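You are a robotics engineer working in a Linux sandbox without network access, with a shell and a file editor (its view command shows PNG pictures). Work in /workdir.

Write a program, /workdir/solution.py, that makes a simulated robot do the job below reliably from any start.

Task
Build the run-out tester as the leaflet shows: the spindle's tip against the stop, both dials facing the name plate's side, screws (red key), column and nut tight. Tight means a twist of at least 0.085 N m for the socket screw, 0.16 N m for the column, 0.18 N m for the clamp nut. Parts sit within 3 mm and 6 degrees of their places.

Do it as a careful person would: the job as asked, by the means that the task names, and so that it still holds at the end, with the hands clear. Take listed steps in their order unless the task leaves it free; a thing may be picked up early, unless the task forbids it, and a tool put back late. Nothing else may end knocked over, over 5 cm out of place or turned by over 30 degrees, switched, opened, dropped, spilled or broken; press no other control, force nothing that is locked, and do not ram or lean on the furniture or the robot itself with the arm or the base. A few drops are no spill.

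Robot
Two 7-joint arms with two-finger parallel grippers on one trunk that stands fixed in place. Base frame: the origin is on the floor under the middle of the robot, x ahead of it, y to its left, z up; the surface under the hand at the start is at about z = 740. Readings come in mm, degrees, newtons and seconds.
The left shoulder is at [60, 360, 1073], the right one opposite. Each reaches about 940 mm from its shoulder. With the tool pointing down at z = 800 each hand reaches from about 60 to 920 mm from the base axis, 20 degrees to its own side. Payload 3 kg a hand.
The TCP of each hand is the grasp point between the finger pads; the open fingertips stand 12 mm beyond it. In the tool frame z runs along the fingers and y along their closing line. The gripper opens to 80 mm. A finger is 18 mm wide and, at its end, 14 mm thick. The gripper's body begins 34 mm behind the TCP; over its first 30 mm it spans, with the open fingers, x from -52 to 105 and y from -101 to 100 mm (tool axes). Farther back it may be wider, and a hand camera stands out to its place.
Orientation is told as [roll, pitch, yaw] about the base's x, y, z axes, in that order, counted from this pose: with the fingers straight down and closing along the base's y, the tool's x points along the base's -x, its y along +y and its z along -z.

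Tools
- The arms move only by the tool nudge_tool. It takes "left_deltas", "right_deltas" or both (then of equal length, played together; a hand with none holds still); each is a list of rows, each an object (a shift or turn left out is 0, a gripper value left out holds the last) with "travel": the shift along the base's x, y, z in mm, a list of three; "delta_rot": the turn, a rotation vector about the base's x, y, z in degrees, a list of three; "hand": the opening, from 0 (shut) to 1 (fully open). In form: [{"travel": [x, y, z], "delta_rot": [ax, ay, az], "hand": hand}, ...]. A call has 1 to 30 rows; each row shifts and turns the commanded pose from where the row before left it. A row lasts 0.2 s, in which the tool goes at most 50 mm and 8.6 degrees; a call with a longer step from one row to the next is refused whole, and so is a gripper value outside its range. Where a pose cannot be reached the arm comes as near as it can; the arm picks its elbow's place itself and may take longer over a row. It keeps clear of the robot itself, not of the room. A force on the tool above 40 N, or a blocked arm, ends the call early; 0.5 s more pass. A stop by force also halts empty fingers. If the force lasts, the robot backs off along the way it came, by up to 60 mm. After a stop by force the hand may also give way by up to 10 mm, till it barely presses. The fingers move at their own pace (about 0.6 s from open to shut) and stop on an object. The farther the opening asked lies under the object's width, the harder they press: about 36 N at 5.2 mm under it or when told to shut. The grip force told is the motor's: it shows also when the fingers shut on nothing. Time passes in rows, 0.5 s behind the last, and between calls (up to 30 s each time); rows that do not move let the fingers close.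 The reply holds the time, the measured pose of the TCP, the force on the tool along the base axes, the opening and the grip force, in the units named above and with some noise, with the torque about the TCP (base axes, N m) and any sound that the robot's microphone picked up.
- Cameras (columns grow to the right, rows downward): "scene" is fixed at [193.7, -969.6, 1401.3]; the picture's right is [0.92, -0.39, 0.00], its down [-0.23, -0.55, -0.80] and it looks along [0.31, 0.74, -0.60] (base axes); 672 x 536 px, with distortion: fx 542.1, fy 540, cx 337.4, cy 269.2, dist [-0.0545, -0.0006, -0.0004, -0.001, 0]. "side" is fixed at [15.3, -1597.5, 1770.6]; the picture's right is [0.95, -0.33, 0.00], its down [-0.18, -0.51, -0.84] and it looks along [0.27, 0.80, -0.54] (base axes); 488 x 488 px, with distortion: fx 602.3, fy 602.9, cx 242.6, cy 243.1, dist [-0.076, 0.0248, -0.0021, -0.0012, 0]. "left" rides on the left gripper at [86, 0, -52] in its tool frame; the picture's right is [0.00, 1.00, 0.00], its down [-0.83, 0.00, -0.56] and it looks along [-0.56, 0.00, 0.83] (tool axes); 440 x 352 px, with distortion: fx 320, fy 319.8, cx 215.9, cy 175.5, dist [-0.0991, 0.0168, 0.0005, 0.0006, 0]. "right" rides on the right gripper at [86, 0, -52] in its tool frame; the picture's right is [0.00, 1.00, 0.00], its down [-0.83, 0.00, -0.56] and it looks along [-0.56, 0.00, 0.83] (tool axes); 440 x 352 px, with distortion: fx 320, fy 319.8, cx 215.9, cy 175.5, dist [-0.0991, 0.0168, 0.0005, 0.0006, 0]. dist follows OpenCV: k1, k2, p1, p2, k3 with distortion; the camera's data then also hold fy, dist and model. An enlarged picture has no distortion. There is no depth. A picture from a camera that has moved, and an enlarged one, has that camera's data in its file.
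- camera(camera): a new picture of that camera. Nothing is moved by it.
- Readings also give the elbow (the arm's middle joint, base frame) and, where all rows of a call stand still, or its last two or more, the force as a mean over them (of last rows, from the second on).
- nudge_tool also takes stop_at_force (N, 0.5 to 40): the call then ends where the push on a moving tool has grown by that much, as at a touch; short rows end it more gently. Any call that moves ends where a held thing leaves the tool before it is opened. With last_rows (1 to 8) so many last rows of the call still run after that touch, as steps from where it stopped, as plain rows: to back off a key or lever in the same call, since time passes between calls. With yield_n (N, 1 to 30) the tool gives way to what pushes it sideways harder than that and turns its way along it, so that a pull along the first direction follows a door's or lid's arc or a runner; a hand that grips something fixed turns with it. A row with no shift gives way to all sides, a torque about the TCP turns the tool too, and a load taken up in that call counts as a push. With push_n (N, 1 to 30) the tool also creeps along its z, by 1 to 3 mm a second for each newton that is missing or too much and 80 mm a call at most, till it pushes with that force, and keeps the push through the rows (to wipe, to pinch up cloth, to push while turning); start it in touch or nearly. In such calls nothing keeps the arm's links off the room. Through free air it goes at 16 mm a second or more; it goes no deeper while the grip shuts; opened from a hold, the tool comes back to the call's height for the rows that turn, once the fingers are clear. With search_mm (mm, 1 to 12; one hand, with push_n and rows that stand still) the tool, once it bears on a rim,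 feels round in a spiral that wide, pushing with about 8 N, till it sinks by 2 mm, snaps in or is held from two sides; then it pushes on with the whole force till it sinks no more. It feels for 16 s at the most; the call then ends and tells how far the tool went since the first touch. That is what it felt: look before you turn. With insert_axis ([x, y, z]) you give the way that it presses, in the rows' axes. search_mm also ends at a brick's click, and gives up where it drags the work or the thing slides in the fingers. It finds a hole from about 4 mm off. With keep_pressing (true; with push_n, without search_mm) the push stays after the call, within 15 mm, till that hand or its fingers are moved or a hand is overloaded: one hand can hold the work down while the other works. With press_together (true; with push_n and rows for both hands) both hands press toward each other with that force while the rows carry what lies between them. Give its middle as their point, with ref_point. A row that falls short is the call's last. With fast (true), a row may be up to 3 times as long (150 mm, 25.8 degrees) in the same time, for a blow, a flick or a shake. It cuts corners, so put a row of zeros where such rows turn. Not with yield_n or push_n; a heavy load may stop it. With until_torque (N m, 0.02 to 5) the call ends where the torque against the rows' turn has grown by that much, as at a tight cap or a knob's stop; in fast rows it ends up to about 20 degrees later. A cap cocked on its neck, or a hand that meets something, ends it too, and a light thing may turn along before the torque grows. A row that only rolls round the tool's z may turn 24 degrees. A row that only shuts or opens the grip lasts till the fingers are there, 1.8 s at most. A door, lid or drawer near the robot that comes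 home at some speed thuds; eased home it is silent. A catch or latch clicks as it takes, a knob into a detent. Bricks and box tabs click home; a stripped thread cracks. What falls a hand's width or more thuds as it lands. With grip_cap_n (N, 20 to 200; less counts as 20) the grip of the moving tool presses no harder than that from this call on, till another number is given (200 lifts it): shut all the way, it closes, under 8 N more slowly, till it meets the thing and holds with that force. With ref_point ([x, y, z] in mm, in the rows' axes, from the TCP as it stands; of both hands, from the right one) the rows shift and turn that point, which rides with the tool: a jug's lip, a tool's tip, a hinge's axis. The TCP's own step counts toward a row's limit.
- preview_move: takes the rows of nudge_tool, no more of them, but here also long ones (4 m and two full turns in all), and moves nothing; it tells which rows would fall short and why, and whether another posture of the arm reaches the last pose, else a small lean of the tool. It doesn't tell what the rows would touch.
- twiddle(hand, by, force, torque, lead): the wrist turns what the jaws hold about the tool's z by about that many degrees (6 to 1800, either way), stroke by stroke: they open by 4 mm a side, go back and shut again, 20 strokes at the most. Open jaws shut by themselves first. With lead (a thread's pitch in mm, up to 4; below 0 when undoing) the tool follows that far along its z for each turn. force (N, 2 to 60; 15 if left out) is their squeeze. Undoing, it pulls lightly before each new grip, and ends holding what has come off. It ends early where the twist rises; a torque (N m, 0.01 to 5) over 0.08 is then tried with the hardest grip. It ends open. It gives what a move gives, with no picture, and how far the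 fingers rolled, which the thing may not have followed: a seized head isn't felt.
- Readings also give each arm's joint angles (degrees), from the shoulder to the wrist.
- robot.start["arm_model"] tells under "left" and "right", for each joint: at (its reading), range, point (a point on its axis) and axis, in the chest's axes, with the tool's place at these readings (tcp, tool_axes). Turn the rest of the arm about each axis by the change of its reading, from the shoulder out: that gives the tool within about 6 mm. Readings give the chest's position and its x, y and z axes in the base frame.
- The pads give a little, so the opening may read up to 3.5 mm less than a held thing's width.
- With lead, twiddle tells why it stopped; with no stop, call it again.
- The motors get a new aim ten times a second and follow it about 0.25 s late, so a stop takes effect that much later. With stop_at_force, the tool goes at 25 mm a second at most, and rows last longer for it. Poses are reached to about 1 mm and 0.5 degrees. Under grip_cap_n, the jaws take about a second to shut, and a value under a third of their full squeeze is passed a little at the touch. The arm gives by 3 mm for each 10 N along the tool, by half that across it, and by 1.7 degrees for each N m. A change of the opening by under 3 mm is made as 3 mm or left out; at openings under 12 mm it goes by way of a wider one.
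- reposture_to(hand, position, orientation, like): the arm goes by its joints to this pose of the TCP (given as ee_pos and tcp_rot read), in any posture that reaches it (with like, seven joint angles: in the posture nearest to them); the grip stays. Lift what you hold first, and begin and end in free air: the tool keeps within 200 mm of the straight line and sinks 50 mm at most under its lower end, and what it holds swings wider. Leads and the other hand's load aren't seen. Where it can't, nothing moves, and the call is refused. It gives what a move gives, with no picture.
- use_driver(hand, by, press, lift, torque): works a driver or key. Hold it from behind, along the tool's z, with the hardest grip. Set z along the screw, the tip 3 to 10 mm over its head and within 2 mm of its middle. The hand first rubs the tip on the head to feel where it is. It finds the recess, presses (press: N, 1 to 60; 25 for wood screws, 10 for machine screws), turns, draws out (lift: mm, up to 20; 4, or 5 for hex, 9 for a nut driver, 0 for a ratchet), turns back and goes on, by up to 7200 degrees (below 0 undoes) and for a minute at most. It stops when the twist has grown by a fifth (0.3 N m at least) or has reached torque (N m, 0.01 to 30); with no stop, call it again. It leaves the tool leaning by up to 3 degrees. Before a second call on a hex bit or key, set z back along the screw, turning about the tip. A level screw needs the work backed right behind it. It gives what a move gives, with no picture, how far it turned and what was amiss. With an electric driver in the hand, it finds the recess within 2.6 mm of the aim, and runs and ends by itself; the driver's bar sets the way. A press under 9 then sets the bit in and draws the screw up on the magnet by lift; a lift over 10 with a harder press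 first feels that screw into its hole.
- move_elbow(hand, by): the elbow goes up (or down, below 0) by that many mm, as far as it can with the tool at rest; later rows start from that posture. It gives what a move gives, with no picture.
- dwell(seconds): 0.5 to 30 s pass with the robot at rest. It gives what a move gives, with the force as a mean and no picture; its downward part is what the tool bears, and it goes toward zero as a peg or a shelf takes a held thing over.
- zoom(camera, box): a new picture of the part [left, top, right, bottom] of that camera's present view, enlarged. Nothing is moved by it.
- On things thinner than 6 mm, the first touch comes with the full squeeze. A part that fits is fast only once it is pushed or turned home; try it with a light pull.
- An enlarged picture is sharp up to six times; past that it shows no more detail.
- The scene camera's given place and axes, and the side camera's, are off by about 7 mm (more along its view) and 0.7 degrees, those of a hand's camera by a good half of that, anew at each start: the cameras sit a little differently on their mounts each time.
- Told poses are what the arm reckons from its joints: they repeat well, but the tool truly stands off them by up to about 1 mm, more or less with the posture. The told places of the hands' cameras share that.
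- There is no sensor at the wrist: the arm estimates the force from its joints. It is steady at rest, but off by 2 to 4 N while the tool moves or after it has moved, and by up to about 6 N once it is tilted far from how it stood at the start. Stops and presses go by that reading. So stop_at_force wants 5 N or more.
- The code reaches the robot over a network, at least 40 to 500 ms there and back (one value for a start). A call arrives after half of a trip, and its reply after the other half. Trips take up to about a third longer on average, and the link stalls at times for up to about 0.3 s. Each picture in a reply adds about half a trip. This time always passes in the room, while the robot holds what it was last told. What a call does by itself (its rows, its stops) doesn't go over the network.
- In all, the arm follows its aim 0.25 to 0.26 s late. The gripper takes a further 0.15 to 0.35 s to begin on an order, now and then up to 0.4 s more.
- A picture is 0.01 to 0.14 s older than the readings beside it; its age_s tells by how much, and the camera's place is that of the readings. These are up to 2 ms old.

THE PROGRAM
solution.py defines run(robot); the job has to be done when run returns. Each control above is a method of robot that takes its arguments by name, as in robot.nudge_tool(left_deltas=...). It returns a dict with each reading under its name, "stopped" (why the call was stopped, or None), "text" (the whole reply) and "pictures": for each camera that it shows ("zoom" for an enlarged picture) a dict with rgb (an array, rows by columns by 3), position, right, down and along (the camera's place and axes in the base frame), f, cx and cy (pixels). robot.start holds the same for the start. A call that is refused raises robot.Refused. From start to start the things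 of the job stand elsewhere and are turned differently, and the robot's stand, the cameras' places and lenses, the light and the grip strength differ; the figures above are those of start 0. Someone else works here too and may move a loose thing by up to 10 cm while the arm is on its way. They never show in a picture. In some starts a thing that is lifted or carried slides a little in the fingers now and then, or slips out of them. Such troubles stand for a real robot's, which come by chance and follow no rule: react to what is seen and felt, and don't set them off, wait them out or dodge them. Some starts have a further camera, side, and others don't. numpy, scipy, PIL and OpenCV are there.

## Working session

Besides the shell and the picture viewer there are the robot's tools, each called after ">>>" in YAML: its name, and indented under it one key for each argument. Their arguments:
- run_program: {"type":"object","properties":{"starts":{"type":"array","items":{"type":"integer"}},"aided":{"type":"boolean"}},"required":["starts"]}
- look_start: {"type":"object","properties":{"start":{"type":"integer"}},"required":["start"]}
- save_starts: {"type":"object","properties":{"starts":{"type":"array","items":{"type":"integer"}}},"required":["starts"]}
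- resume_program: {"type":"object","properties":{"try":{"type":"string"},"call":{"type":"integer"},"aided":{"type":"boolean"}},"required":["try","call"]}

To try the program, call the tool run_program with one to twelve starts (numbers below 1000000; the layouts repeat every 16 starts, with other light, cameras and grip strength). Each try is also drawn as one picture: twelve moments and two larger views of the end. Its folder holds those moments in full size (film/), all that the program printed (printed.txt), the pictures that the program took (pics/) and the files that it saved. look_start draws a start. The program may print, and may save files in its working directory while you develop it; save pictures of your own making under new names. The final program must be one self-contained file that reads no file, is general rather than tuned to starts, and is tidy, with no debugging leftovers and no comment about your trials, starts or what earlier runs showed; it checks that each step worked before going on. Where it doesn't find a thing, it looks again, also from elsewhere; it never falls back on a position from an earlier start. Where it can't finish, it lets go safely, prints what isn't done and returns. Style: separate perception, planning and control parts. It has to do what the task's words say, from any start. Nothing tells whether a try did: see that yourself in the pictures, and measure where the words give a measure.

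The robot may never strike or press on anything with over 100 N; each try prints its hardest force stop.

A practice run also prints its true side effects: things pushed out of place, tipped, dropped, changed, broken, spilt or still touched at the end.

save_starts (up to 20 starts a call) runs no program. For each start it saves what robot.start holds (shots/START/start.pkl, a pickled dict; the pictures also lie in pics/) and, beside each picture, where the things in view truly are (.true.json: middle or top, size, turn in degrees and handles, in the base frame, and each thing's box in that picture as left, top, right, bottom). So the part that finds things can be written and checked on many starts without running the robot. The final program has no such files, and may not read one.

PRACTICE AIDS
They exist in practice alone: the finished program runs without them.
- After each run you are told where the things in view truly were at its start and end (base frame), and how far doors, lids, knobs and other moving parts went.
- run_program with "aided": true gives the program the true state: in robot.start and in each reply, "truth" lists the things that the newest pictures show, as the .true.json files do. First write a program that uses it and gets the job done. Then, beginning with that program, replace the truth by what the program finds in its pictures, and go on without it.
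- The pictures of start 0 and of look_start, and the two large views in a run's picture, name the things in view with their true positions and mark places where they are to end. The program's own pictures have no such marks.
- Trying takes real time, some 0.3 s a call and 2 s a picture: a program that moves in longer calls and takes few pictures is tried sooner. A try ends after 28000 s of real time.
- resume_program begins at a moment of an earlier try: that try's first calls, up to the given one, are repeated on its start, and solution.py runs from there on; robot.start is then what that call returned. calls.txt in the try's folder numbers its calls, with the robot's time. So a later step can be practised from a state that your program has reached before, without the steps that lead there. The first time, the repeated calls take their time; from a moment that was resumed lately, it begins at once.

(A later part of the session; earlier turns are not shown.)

```bash
cd /workdir && cat src/70_control.py src/75_motion.py
```

```text
# ======================================================================================
# Control: the two arms
# ======================================================================================

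SIDES = ("left", "right")


class Arm:
    """One arm: its last readings, the pose that it was last told, and the part that it holds."""

    def __init__(self, side, start):
        self.side, self.sign = side, 1 if side == "left" else -1
        chest = pose(start["chest position"], np.array(start["chest axes"], float).T)
        self.chain = Chain(start["arm_model"][side], chest)
        self.load = self.hold = self.first_hold = self.pinch = None
        self.read(start)
        self.aim = self.T
        self.camera = Camera(apply(inverse(self.T), start["pictures"][side]["position"]))

    def read(self, reply):
        get = lambda name: np.array(reply[f"{self.side}_{name}"], float)
        self.T = pose(get("ee_pos"), Rotation.from_euler("xyz", get("tcp_rot"), degrees=True).as_matrix() @ DOWN)
        self.joints, self.force, self.torque = get("joint angles"), get("contact_force"), get("wrist_torque")
        self.width = float(get("grip_width"))
        if self.load:
            self.load.T = self.T @ self.hold

    def holds(self, part, T=None, anew=True):
        """Notes which part the hand holds, if any, and where that is; anew unless it is the same hold, better seen."""
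        self.load = part
        if part:
            part.T, self.hold = T, inverse(self.T) @ T
            self.first_hold = self.hold if anew else self.first_hold

    @property
    def grasp(self):
        return Grasp(inverse(self.hold), self.pinch, 0, True)

    @property
    def hand(self):
        return Thing(hand_kind(round(self.width)), self.T)


def rows_of(poses):
    """The rows that lead through poses. The robot takes shifts in tenths of a millimetre."""
    travels = np.diff([(T[:3, 3] - poses[0][:3, 3]).round(1) for T in poses], axis=0).round(1)
    return [{"travel": travel.tolist(), "delta_rot": rotvec(b[:3, :3] @ a[:3, :3].T).round(4).tolist()}
            for travel, a, b in zip(travels, poses, poses[1:])]


class Rig:
    """The robot's controls, with the arms' state kept up to date."""

    def __init__(self, robot):
        self.robot = robot
        self.arms = [Arm(side, robot.start) for side in SIDES]

    def other(self, arm):
        return self.arms[arm is self.arms[0]]

    def call(self, tool, **arguments):
        try:
            reply = getattr(self.robot, tool)(**arguments)
        except self.robot.Refused as refusal:
            raise Failure(f"{tool} was refused: {refusal}") from refusal
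        if "left_ee_pos" in reply:
            for arm in self.arms:
                arm.read(reply)
        return reply

    def work(self, tool, arm, **arguments):
        """Calls a control that moves an arm by itself."""
        reply = self.call(tool, hand=arm.side, **arguments)
        arm.aim = arm.T
        return reply

    def swing(self, arm, T, posture):
        """Turns the joints evenly to a pose, and to the posture there that is nearest to the one given."""
        angles = Rotation.from_matrix(T[:3, :3] @ DOWN).as_euler("xyz", degrees=True)
        reply = self.work("reposture_to", arm, position=T[:3, 3].tolist(), orientation=angles.tolist(), like=posture.tolist())
        if reply["stopped"] or gap(arm.T, T)[0] > 6:
            raise Failure(f"the {arm.side} arm did not arrive ({reply['stopped']})")
        arm.aim = T

    def play(self, arm, path, opening=None, **options):
        """Sends poses as rows, 30 a call; returns the last reply, which may tell of a stop."""
        for first in range(0, len(path), 30):
            poses = [arm.aim] + path[first:first + 30]
            rows = rows_of(poses)
            if opening is not None:
                rows[0]["hand"] = float(np.clip(opening / FULL_OPENING, 0, 1))
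            arm.aim = poses[-1]
            reply = self.call("nudge_tool", **{arm.side + "_deltas": rows}, **options)
            astray = opening is None and (np.array(gap(arm.aim, arm.T)) > (2.5, 1.2)).any() and np.linalg.norm(arm.force) < 6
            if "on the row's line" in reply["text"]:
                arm.aim = min((T for a, b in zip(poses, poses[1:]) for T in [a] + glide(a, b, step=0.2, turn_step=0.5)),
                              key=lambda T: sum(gap(T, arm.T)))
            elif reply["stopped"] or astray or "push_n" in options:
                arm.aim = arm.T
            if reply["stopped"]:
                break
        return reply

    def grip(self, arm, opening):
        return self.play(arm, [arm.aim], opening)

    def allows(self, arm, path):
        """Whether the robot itself finds a path in reach."""
        poses = [arm.aim] + path[::-1][::len(path) // 30 + 1][::-1]
        return "every row is in reach" in self.call("preview_move", **{arm.side + "_deltas": rows_of(poses)})["text"]
# ======================================================================================
# Control: moves through the room
# ======================================================================================

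BERTH = 14.0        # the room that a travelling hand keeps round itself
CRUISE_Z = 812.0    # it stays above this height, and so above any lying part that has not been seen
LEVELS = (0, 830, 865, 900, 935, 970, 1020, 1070)      # the heights at which it may swing across


def swing_stops(poses):
    """The numbers of the poses that a swing is sent to: the robot takes it in one go only if it is fairly straight."""
    points = np.array(poses)[:, :3, 3]
    stray = np.linalg.norm(points - np.linspace(points[0], points[-1], len(points)), axis=1).max()
    sink = points[[0, -1], 2].min() - points[:, 2].min()
    return [-1] if stray < 170 and sink < 35 else [len(poses) // 2, -1]


class Mover:
    """Takes the hands from pose to pose without touching anything."""

    def __init__(self, rig, world):
        self.rig, self.world = rig, world

    def room(self, arm, *but):
        """The room that everything but its own load leaves an arm."""
        other = self.rig.other(arm)
        things = [thing for thing in self.world.things(arm.load, *but) if thing.kind.colour != SOFT]
        return Room(things + self.world.unseen() + [other.hand], other.chain.links(other.joints))

    @staticmethod
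    def clearance(room, arm, T):
        free = room.around(hand_shape(arm.width), T, BERTH)
        return min(free, room.around(arm.load.shape, T @ arm.hold, BERTH)) if arm.load else free

    def outsets(self, arm, room):
        """Poses and postures to set out from: the arm's own, and then those a clear step to the side."""
        yield arm.aim, arm.joints
        free = min(self.clearance(room, arm, arm.aim) - 1, 3.0)
        for length, yaw in itertools.product((45, 90), range(0, 360, 45)):
            path = glide(arm.aim, shifted(arm.aim, length * (turn(Z, yaw) @ X + 0.3 * Z)), 8)
            q = arm.chain.trace(arm.joints, path[::-3][::-1])
            if q is not None and all(self.clearance(room, arm, T) >= free for T in path):
                yield path[-1], q

    def routes(self, arm, room, outset, joints, goal, like):
        """Clear routes, the lowest first: the poses that lead up, and the postures and poses of the swing from there."""
        chain = arm.chain
        ends = [(T, min(self.clearance(room, arm, T) - 1, 3.0)) for T in (outset, goal)]
        corners = np.vstack([hand_shape(arm.width).corners] + ([apply(arm.hold, arm.load.shape.corners)] if arm.load else []))

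        def clear(T):
            away = [np.linalg.norm(T[:2, 3] - end[:2, 3]) + gap(T, end)[1] for end, _ in ends]
            needed = min([BERTH] + [free + 0.25 * distance for distance, (_, free) in zip(away, ends)])
            return (min(away) < 40 or apply(T, corners)[:, 2].min() > CRUISE_Z) and self.clearance(room, arm, T) >= needed

        def way_up(T, q, free, level):
            """The pose and the posture at a level over an end. A load is lifted away from the bench's edge."""
            ways = [Z + 0.7 * X] if arm.load and T is outset and self.world.near_edge(T[:3, 3]) else []
            outward = unit((T[:3, 3] - chain.shoulder) * (1, 1, 0))
            for way in ways + [Z, Z + 0.6 * outward] + [Z - 1.5 * T[:3, 2]] * int(T[2, 2] < 0.2):
                path = glide(T, shifted(T, way * max(level - T[2, 3], 0) / way[2]), 16)
                top = chain.trace(q, [T] + path[::-3][::-1])
                if top is not None and all(self.clearance(room, arm, P) >= free for P in path):
                    return path[-1], top
            return None

        for level in LEVELS:
            if level and level < min(outset[2, 3], goal[2, 3]) + 10:
                continue
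            tops = [way_up(T, q, free, level) for (T, free), q in zip(ends, (joints, like))]
            if all(tops):
                (start, first), (end, last) = tops
                postures = np.linspace(first, last, 2 + int(np.max(np.abs(last - first) / (1.5, 1.5, 2, 2, 5, 5, 7))))
                poses = chain.forward(postures)[0]
                if all(map(clear, poses)) and all(room.around_links(chain.links(q)) > 0 for q in postures[::-4]):
                    yield (outset, start), postures, [*poses[:-1], end]

    def travel(self, arm, goal, like=None, then=None):
        """Goes to a pose, in a posture much like the one given; makes sure that the pose then is in reach from there."""
        room = self.room(arm)
        like = room.posture(arm.chain, goal) if like is None else like
        if like is None:
            raise Failure("a pose is out of reach")
        outsets = itertools.islice(self.outsets(arm, room), 9)
        route = next((route for outset in outsets for route in self.routes(arm, room, *outset, goal, like)), None)
        if route is None:
            raise Failure("no clear way was found")
        way_up, postures, poses = route
        for T in way_up:
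            self.go_straight(arm, T)
        for stop in swing_stops(poses):
            self.rig.swing(arm, poses[stop], postures[stop])
        self.go_straight(arm, goal)
        if then is not None and not self.rig.allows(arm, glide(arm.aim, then)):
            raise Failure("the last stretch is out of reach")

    def go_straight(self, arm, goal):
        if max(gap(arm.aim, goal)) > 0.5 and not (self.slide(arm, goal, 40.0) and gap(arm.T, goal)[0] < 6):
            raise Failure(f"the {arm.side} arm did not arrive")

    def slide(self, arm, goal, step=15.0, force=None):
        """Goes straight to a pose, step mm a row, or till it meets that force; tells whether it got there."""
        options = {"stop_at_force": force} if force else {}
        return not self.rig.play(arm, glide(arm.aim, goal, step=step), **options)["stopped"]

    def settle(self, arm, goal):
        """Comes down to a pose, and on the way makes up for what the arm stands off its aim."""
        for rise in (3, 0):
            lag = arm.aim @ inverse(arm.T)
            self.slide(arm, shifted(lag @ goal, rise * Z), 6.0)

    def rise(self, arm):
        """Lifts the hand straight up till it and its load are clear of everything."""
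        room = self.room(arm)
        heights = [z for z in range(20, 160, 10) if self.clearance(room, arm, shifted(arm.aim, z * Z)) > 10]
        return self.slide(arm, shifted(arm.aim, (heights[0] if heights else 60) * Z), 12.0)

    def get_clear(self, arm):
        """Lifts a hand out from among the things, if it is there."""
        if self.clearance(self.room(arm), arm, arm.T) < 4:
            arm.aim = arm.T
            self.rise(arm)

    def park(self, arm):
        """Takes an arm up and out of the other's way; where the other hems it in, that goes first."""
        try:
            self.retire(arm)
        except Failure:
            self.retire(self.rig.other(arm))
            self.retire(arm)

    def retire(self, arm):
        posture = np.array([-20, -45, 0, 130, 0, 95, np.clip(arm.joints[6], -135, 45)])
        if np.abs(arm.joints - posture)[:6].max() > 15:
            self.travel(arm, arm.chain.forward(posture[None])[0][0], posture)
```

```bash
cd /workdir && cat src/80_looking.py
```

```text
# ======================================================================================
# Perception on the move: where the hands look from, and what they look for
# ======================================================================================

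SURE = 0.45     # the least rating at which a part counts as seen from close by
SHOWN = 0.38    # the least edge score at which a part is taken to be just where it is expected
IN_PLACE = 0.25  # the least edge score at which the base or a board is taken to be where it was


def camera_pose(point, distance, yaw, pitch):
    """The tool pose at which its camera looks at a point; at pitch 34 it looks straight down."""
    R = tool_rotation(yaw, pitch)
    return pose(point - R @ apply(CAMERA_IN_TOOL, distance * Z), R)


def ball(centre, radius):
    return centre + radius * directions(24)


class Eyes:
    """Keeps the world up to date by the hands' cameras."""

    def __init__(self, rig, world, mover):
        self.rig, self.world, self.mover = rig, world, mover
        self.strays = []            # the base and the boards, if they have been seen to have left their places
        self.doubts = Counter()     # how often a doubtful sighting of a part has been acted on

    def view(self, arm, points=None):
        """A picture by an arm's camera; with points, enlarged to hold just them."""
        if points is None:
            picture = self.rig.call("camera", camera=arm.side)["pictures"][arm.side]
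        else:
            lens = self.rig.robot.start["pictures"][arm.side]
            size = np.array(np.shape(lens["rgb"])[1::-1])
            q = apply(inverse(arm.T @ CAMERA_IN_TOOL @ arm.camera.mount), points)
            pixels = np.clip(q[:, :2] / np.maximum(q[:, 2:], 20) * lens["f"] + (lens["cx"], lens["cy"]), 0, size)
            half = size / 2 * np.clip(((np.ptp(pixels, axis=0) + 10) / size).max(), 1 / 6, 1)
            middle = np.clip((pixels.min(0) + pixels.max(0)) / 2, half, size - half)
            box = np.rint([*(middle - half), *(middle + half)]).astype(int).tolist()
            picture = self.rig.call("zoom", camera=arm.side, box=box)["pictures"]["zoom"]
        return View(picture, arm.camera, [arm.hand, self.rig.other(arm).hand])

    def arm_for(self, point):
        """The arm that is to look at a point: an empty one on that side. The other gets out of its way."""
        arm = min(self.rig.arms, key=lambda each: 1000 * bool(each.load) + abs(point[1] - 300 * each.sign)
                  + 0.25 * np.linalg.norm(each.T[:3, 3] - point))
        self.mover.park(self.rig.other(arm))
        return arm

    def go_and_see(self, arm, points, distance, earlier=(), but=(), pitches=(0, 17, -20, -35)):
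        """Takes the camera to where it sees most of some points, and from another side than the earlier views."""
        centre, room, options = points.mean(0), self.mover.room(arm), []
        things = [thing for thing in self.world.things(*but) if np.linalg.norm(thing.centre - centre) < thing.shape.radius + 200]
        for yaw, pitch, far in itertools.product(range(0, 360, 30), pitches, (1, 1.3)):
            T = camera_pose(centre, far * distance, yaw, pitch)
            if arm.chain.cramped(T):
                continue
            eye = apply(T, CAMERA_IN_TOOL[:3, 3])
            hidden = np.any([thing.shape.hides(apply(inverse(thing.T), points), apply(inverse(thing.T), eye), 1.0)
                             for thing in things], axis=0)
            novelty = min([angle_between(eye - centre, view.eye - centre) for view in earlier] + [50])
            options.append((3 * np.mean(hidden) - novelty / 25 + gap(arm.T, T)[1] / 220 + 2 * far - min(pitch, 0) / 25, T))
        tried = []
        for cost, T in sorted(options, key=lambda option: option[0]):
            if len(tried) < 6 and self.mover.clearance(room, arm, T) >= BERTH:
                q = room.posture(arm.chain, T)
                tried += [] if q is None else [(cost + arm.chain.strain(q), T)]
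        for _, T in sorted(tried, key=lambda option: option[0]):
            with contextlib.suppress(Failure):
                return self.mover.travel(arm, T)
        raise Failure("a place cannot be looked at")

    def views_of(self, arm, points, distance, count):
        views = []
        for _ in range(count):
            self.go_and_see(arm, points, distance, views)
            views.append(self.view(arm))
        return views

    def overview(self, arm, point, distance, pitch=34):
        """A wide picture of a point, as nearly from above, or at that pitch, as the arm's reach allows."""
        goals = [camera_pose(np.array(point, float), distance, 0, pitch - less) for less in (0, 10, 20, 30)]
        easy = [T for T in goals if any(arm.chain.strain(arm.chain.postures(T)[:1]) < 1)]
        self.mover.travel(arm, (easy + goals[-1:])[0])
        return self.view(arm)

    # ---- the first look round

    def survey(self):
        """Finds the boards, the base and the things behind them, and learns how the cameras sit."""
        world, arms = self.world, self.rig.arms
        views = [self.overview(arm, (520, 290 * arm.sign, TABLE_Z), 520) for arm in arms]
        for view in views:
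            view.camera.balance(view.rgb)
        views += [self.overview(arm, (770, 300 * arm.sign, TABLE_Z), 600, pitch=2) for arm in arms]
        self.find_boards(views)
        self.find_scenery(views)
        self.find_base(views)
        close = []
        for board in world.boards:
            arm = self.arm_for(board.centre)
            close.append([self.overview(arm, board.T[:3, 3], 420)])
            for _ in range(2):
                self.go_and_see(arm, apply(board.T, rectangle((-80, 80), (-80, 80), 60)), 380, close[-1], pitches=(6,))
                close[-1].append(self.view(arm))
        for arm in arms[::1 if arm is arms[0] else -1]:
            self.mover.park(self.rig.other(arm))
            views += self.views_of(arm, apply(world.base.T, rectangle((-80, 80), (-60, 60), 1)), 260, 3)
        self.calibrate(views + close[0] + close[1])
        for board in world.boards:
            missing = [part for part in world.parts if HOME[part.kind] is board.kind]
            near = lambda points: world.on_bench(points) & (board.shape.distance(apply(inverse(board.T), points)) < 110)
            self.find(missing, min(close, key=lambda three: np.linalg.norm(three[0].eye - board.centre)), near)

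    def find_boards(self, views):
        for x in (400, 640, None):
            boards = []
            for _ in range(2):
                boards += filter(None, [find_fixture(VEE_BOARD, views, BOARD_Z, np.arange(0, 180, 2.5), boards)])
            if len(boards) == 2:
                self.world.boards = boards
                return
            if x:
                views += [self.overview(arm, (x, 260 * arm.sign, TABLE_Z), 560) for arm in self.rig.arms]
        raise Failure("the boards with the parts were not found")

    def find_scenery(self, views):
        boards = self.world.boards
        leaflet = find_fixture(LEAFLET, views, TABLE_Z, np.arange(-125, -54, 2.5), boards)
        cloth = find_cloth(views, min(board.centre[0] for board in boards) + 60)
        self.world.scenery = list(filter(None, (leaflet, cloth)))

    def find_base(self, views):
        between = np.mean([board.T[:3, 3] for board in self.world.boards], axis=0)
        for shift in ((0, 0, 0), (80, 0, 0), (-80, 0, 0), (0, 150, 0), (0, -150, 0)):
            views.append(self.overview(self.arm_for(between + shift), between + shift, 480))
            base = find_fixture(BASE, views[-1:], BASE_Z, np.arange(0, 180, 3), self.world.boards)
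            if base and base.score > 1.3 and views[-1].inside(views[-1].project(base.T[:3, 3]), 70):
                self.world.base.T = base.T
                return
        raise Failure("the base was not found")

    def calibrate(self, views):
        """Fits the base, the boards and the cameras' mounts to all views together."""
        world = self.world
        for reaches in ((10, 7, 5, 4, 3), (4, 3, 2, 1.5, 1.2)):
            things = [world.base] + world.boards
            priors = [lying_flat(levelled(thing)) for thing in things]
            fit(things, views, reaches, things, priors, [arm.camera for arm in self.rig.arms], stride=2)
            world.base.T = identify([world.base], [BASE], views)[0].T
            world.boards = identify(world.boards, [VEE_BOARD, GAUGE_BOARD], views)
            self.track(views)
            self.strays = []
        for thing in world.scenery:
            if thing.kind is LEAFLET:
                fit([thing], views, (10, 6, 4, 2), world.things(), [lying_flat(thing.T)])

    # ---- loose parts

    def evidence(self, views, *but):
        fixtures = [thing for thing in self.world.fixtures if thing.kind.colour != SOFT]
        return Evidence(views, fixtures, self.world.known(*but))

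    def find(self, missing, views, allowed):
        evidence = self.evidence(views)
        evidence.find(missing, allowed, self.world.holders)
        for part in missing:
            if part.T is not None:
                self.world.set_down(part)
        return evidence

    def confirm(self, part, point=None):
        """Looks closely at a part, or for it at a point; tells whether it is there. Its neighbours are fitted too."""
        world, kind = self.world, part.kind
        point = part.centre if point is None else point
        arm, views = self.arm_for(point), []
        target = ball(point, 0.4 * kind.shape.radius) if part.T is None else apply(part.T, some(kind.shape.spots[0], 40))
        for count in (2, 3):
            while len(views) < count:
                self.go_and_see(arm, target, 210 + 0.4 * kind.shape.radius, views, (part,))
                if not views:
                    self.track([self.view(arm)])
                views.append(self.view(arm, ball(point, kind.shape.radius + 22)))
            evidence = self.evidence(views, part)
            rated = [] if part.T is None else [evidence.polish(kind, *evidence.settle(kind, part.T))]
            holders = [T for T in world.holders(kind) if np.linalg.norm(apply(T, kind.shape.centre) - point) < 15]
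            rated += [(score + 0.15, T) for score, T in (evidence.settle(kind, T, True, PLAY_IN_HOLDER) for T in holders)]
            if not rated or rated[0][0] < SURE + 0.15:
                near = lambda points: np.linalg.norm(points - point, axis=1) < kind.shape.radius + 25
                rated += evidence.search(kind, near, most=2)
            score, T = max(rated, key=lambda entry: entry[0], default=(0, None))
            if score > SURE + 0.1 or score < FOUND - 0.1:
                break
        if score < SURE - 0.1:
            return False
        part.T, part.score = T, score
        near = [other for other in world.loose() if other.T is not None and other is not self.rig.other(arm).load
                and np.linalg.norm(other.centre - point) < kind.shape.radius + other.shape.radius + 15]
        fit(near, views, (2, 1.2, 0.8), world.things(),
            [Prior(other.T, *(PLAY_IN_HOLDER if world.in_holder(other) else ((1.5,) * 3, (3,) * 3))) for other in near])
        for other in near:
            world.set_down(other)
        return True

    def locate(self, part):
        """Makes sure where a part is; if it is not where it was, searches round there and then everywhere."""
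        world, doubtful, looked_at = self.world, [], []
        sure = SURE + 0.13 * (part.kind is SCREW)       # any dark gap looks somewhat like a screw

        def seen(point=None):
            if self.confirm(part, point):
                if part.score >= sure:
                    return True
                doubtful.append((part.score, part.T))
            part.T = None
            return False

        spots = [] if part.T is None else [(np.array([*part.centre[:2], BOARD_Z]), 340)]
        if part.T is not None and seen():
            return
        self.find_strays()
        fixtures = sorted(world.boards + [world.base], key=lambda thing: (thing.kind is not HOME[part.kind], thing.kind is not BASE))
        corners = [[(p, 270) for p in apply(thing.T, rectangle((-95, 95), (-100, 100), 0))] for thing in fixtures]
        spots += [(fixtures[0].T[:3, 3], 380), *corners[0], *((thing.T[:3, 3], 380) for thing in fixtures[1:]), *corners[1], *corners[2]]
        for count, (centre, distance) in enumerate(spots):
            if doubtful and count >= 2 + 4 * self.doubts[part]:
                break
            with contextlib.suppress(Failure):
                views = self.views_of(self.arm_for(centre), centre + rectangle((-60, 60), (-60, 60), 25), distance, 3)
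                self.track(views)
                self.forget_moved(views)
                missing = [part] + [other for other in world.loose() if other.T is None and other is not part]
                evidence = self.find(missing, views, world.on_bench)
                if part.T is not None and seen():
                    return
                for point in evidence.places(part.kind, world.on_bench, 3):
                    if all(np.linalg.norm(point - other) > 15 for other in looked_at):
                        looked_at.append(point)
                        if seen(point):
                            return
        if not doubtful:
            raise Failure(f"the {part.kind.name} was not found")
        part.score, part.T = max(doubtful, key=lambda rated: rated[0])
        self.doubts[part] += 1

    def forget_moved(self, views):
        """Drops the poses of loose parts that these views would show but do not."""
        for part in self.world.loose():
            if part.T is not None and all(part is not arm.load for arm in self.rig.arms):
                evidence = self.evidence(views, part)
                if evidence.rate(part)[1] > 1.5 and evidence.settle(part.kind, part.T, True)[0] < FOUND - 0.15:
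                    part.T = None

    def sight(self, arm, part):
        """Fits a part to one more look, from where the hand is about to take it."""
        views = [self.view(arm, ball(part.centre, part.shape.radius + 10))]
        seen, others = Thing(part.kind, part.T), self.world.things(part)
        fit([seen], views, (4, 2.5, 1.5, 0.8), others, [Prior(part.T, (0.8,) * 3, (1.2,) * 3)])
        distance, angle = unlike(part.kind, seen.T, part.T)
        score, share = self.evidence(views, part).rate(seen, True)
        if share > 0.25 and (distance > 4 or angle > 8 or score < FOUND - 0.1):
            raise Failure(f"the {part.kind.name} is not where it was")
        part.T, part.score = (seen.T if share > 0.25 else part.T), score

    # ---- parts in the hand, and where they go

    def in_hand(self, arm, views=None):
        """Fits the part that a hand holds; it may have slid or turned between the pads."""
        part, others, axes = arm.load, self.world.things(arm.load), arm.T[:3, :3]
        views = views or [self.view(arm, ball(part.centre, part.shape.radius + 6))]

        def attempt(dx, dz, angle, doubt):
            thing = Thing(part.kind, arm.T @ pose((dx, 0, dz), turn(Y, angle)) @ (arm.hold if doubt > 1 else arm.first_hold))
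            prior = Prior(thing.T, (0.8 * doubt, 0.2, 0.6 * doubt), (0.3 * doubt, 1.5 * doubt, 0.3), axes, arm.T[:3, 3])
            fit([thing], views, (3, 2, 1.2, 0.7), others, [prior])
            score, share = edge_score(thing, views, others)
            moved = np.linalg.norm(apply(thing.T @ inverse(part.T), arm.T[:3, 3]) - arm.T[:3, 3])
            return score * min(1.0, share / 0.3) - 0.015 * moved - 0.003 * abs(angle) - 0.02 * doubt, thing.T

        rated = [attempt(0, 0, 0, 1), attempt(0, 0, 0, 3)]
        if max(score for score, _ in rated) < SHOWN:
            rated += [attempt(*start, 3) for start in itertools.product((0, -5, 5), (0, 5), (0, -8, 8, -18, 18))]
        part.score, T = max(rated, key=lambda entry: entry[0])
        if part.score > SHOWN - 0.08:
            arm.holds(part, T, anew=T is not rated[0][1])

    def refit(self, fixture, views, least=0.0):
        """Fits the base or a board to some views; a change of less than least (mm) is left out."""
        others = self.world.things(fixture)

        def attempt(reaches, doubt, shift=0):
            seen = Thing(fixture.kind, shifted(fixture.T, shift))
            prior = Prior(levelled(seen), (1.5 * doubt, 1.5 * doubt, 0.5), (0.15, 0.15, 0.6 * doubt))
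            fit([seen], views, reaches, others, [prior])
            return edge_score(seen, views, others)[0] - 0.01 * doubt, seen.T

        wide = (10, 7, 4, 2.5, 1.5, 0.8)
        rated = [attempt(wide[2:], 1), attempt(wide, 5)]
        if max(score for score, _ in rated) < IN_PLACE + 0.05:
            rated += [attempt(wide[1:], 5, 14 * way) for way in (X, -X, Y, -Y)]
        fixture.score, T = max(rated, key=lambda entry: entry[0])
        self.strays = [thing for thing in self.strays if thing is not fixture] + [fixture] * int(fixture.score < IN_PLACE)
        if fixture in self.strays:
            raise Failure(f"the {fixture.kind.name} is not where it was")
        corners = fixture.shape.corners
        if np.linalg.norm(apply(T, corners) - apply(fixture.T, corners), axis=1).max() >= least:
            self.world.move(fixture, T)

    def track(self, views):
        """Follows the base and the boards, as far as some wide views show them."""
        for fixture in [self.world.base] + self.world.boards:
            showing = [view for view in views if edge_score(fixture, [view], self.world.things(fixture))[1] > 0.35]
            with contextlib.suppress(Failure):
                if showing:
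                    self.refit(fixture, showing, least=4.0)

    def find_strays(self):
        for fixture in self.strays:
            with contextlib.suppress(Failure):
                self.find_again(fixture)

    def find_again(self, fixture):
        """Looks for the base or a board that is no longer where it was."""
        world, arm = self.world, self.arm_for(fixture.centre)
        others = [thing for thing in [world.base] + world.boards if thing is not fixture]
        views = [self.overview(arm, fixture.T[:3, 3], 480)]
        found = find_fixture(fixture.kind, views, fixture.T[2, 3], heading(fixture.T[:3, 0]) + np.arange(-60, 61, 3), others)
        if found and np.linalg.norm(found.centre - fixture.centre) < 160:
            world.move(fixture, found.T)
        self.refit(fixture, self.views_of(arm, apply(fixture.T, rectangle((-80, 80), (-60, 60), 1)), 280, 2))

    def offset(self, things, views, point):
        """How far some built-in things stand off their places, near a point."""
        def attempt(reaches, doubt):
            seen = [Thing(thing.kind, thing.T) for thing in things]
            others = self.world.things(*things) + seen
            fit(seen, views, reaches, others, [Prior(thing.T, (0.8 * doubt, 0.8 * doubt, 0.3), (0.6, 0.6, 0.6 * doubt)) for thing in things])
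            return np.mean([edge_score(thing, views, others)[0] for thing in seen]) - 0.02 * doubt, seen

        seen = max(attempt((2, 1.2, 0.7), 1), attempt((5, 3, 2, 1.2, 0.7), 4), key=lambda rated: rated[0])[1]
        shifts = [apply(new.T @ inverse(old.T), point) - point for new, old in zip(seen, things)]
        return np.mean(shifts, axis=0) * (1, 1, 0)

    def line_up(self, arm, fixture, goal, mates):
        """Looks at a held part and at its goal in a fixture's frame; returns the pose that the part is to take."""
        part = arm.load
        mouth = part.shape.foot(part.T) - HOVER * Z
        views = [self.view(arm), self.view(arm, np.vstack([apply(part.T, part.shape.corners), ball(mouth, 22)]))]
        self.in_hand(arm, views)
        self.refit(fixture, views)
        G = shifted(fixture.T @ goal, self.offset(mates, views, mouth) if mates else 0)
        return pose(G[:3, 3], aligning(part.T[:3, 2], G[:3, 2]) @ part.T[:3, :3]) if part.kind.round else G

    def socket(self, arm, near):
        """Looks at the key's tip and at the socket under it; returns the sight line to the socket and the heading of a flat."""
        key, others = Thing(KEY, arm.load.T), self.world.things(arm.load)
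        view = self.view(arm, ball((near + key.T[:3, 3]) / 2, 13))
        fit([key], [view], (3, 2, 1, 0.6), others, [Prior(key.T, (0.1,) * 3, (0.5, 3, 0.2), arm.T[:3, :3], arm.T[:3, 3])])
        arm.holds(arm.load, key.T)
        arm.load.score, middle, flat = socket_in(view, near)
        if arm.load.score < SOCKET_SEEN:
            raise Failure("the screw's socket is not to be seen")
        return (view.eye, middle - view.eye), flat

    def finds_at(self, part, fixture, poses, arm=None):
        """Tells that a part stands at one of some poses in a fixture's frame, unless it is seen not to.

        An arm that has just let go of it looks first; in doubt it is looked at from up to three more sides."""
        def verdict(views):
            verdicts = []
            for T in poses:
                part.T = fixture.T @ T
                verdicts.append(self.shows(part, views))
                if verdicts[-1]:
                    return True
            part.T = fixture.T @ poses[0]
            return False if False in verdicts else None

        part.T = fixture.T @ poses[0]
        if arm and verdict([self.view(arm, ball(part.centre, part.shape.radius + 8))]):
            return True
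        arm, wide, close = self.arm_for(part.centre), [], []
        for _ in range(3):
            self.go_and_see(arm, apply(part.T, some(part.shape.spots[0], 20)), 210 + 0.4 * part.shape.radius, wide, (part,))
            wide.append(self.view(arm))
            close.append(self.view(arm, ball(part.centre, part.shape.radius + 12)))
            self.refit(fixture, wide)
            if verdict(close):
                return True
        return verdict(close) is None

    def shows(self, part, views):
        """Whether some views bear out a part's pose; None if they do not show that place."""
        seen, others = Thing(part.kind, part.T), self.world.things(part)
        fit([seen], views, (3, 2, 1.2), others, [Prior(part.T, (1.0,) * 3, (2.0,) * 3)])
        part.score, share = edge_score(seen, views, others)
        distance, angle = unlike(part.kind, seen.T, part.T)
        return None if share < 0.2 else bool(part.score > SHOWN and distance < 3 and angle < 6)

    def slid_by(self, part):
        """Measures how far a built-in part stands off its pose along its own axis, by its far end."""
        end = apply(part.T, part.shape.corners[:, 2].max() * Z)
        arm = self.arm_for(end)
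        self.go_and_see(arm, ball(end, 10), 200, but=(part,))
        views = [self.view(arm), self.view(arm, ball(end, 40))]
        self.refit(self.world.base, views)
        return self.offset([part], views, end) @ part.T[:3, 2]

    def height_over(self, arm, seat):
        """Measures how far a threaded part stands above its seat."""
        part, base = seat.part, self.world.base
        views = [self.view(arm), self.view(arm, ball(part.centre, part.shape.radius + 12))]
        self.refit(base, views)
        rated, others = [], self.world.things(part)
        for height in np.arange(0, seat.thread.length + 2, 1.5):
            seen = Thing(part.kind, shifted(base.T @ seat.T, height * Z))
            fit([seen], views, (1.5, 1, 0.7), others, [Prior(seen.T, (0.2, 0.2, 1.5), (0.2,) * 3)])
            rated.append((edge_score(seen, views, others)[0], apply(inverse(base.T), seen.T[:3, 3])[2] - seat.T[2, 3]))
        part.score, height = max(rated)
        if part.score < SHOWN - 0.05:
            raise Failure(f"the {part.kind.name} is not on its thread")
        part.T = base.T @ shifted(seat.T, max(height, 0) * Z)
        return max(height, 0.0)
```

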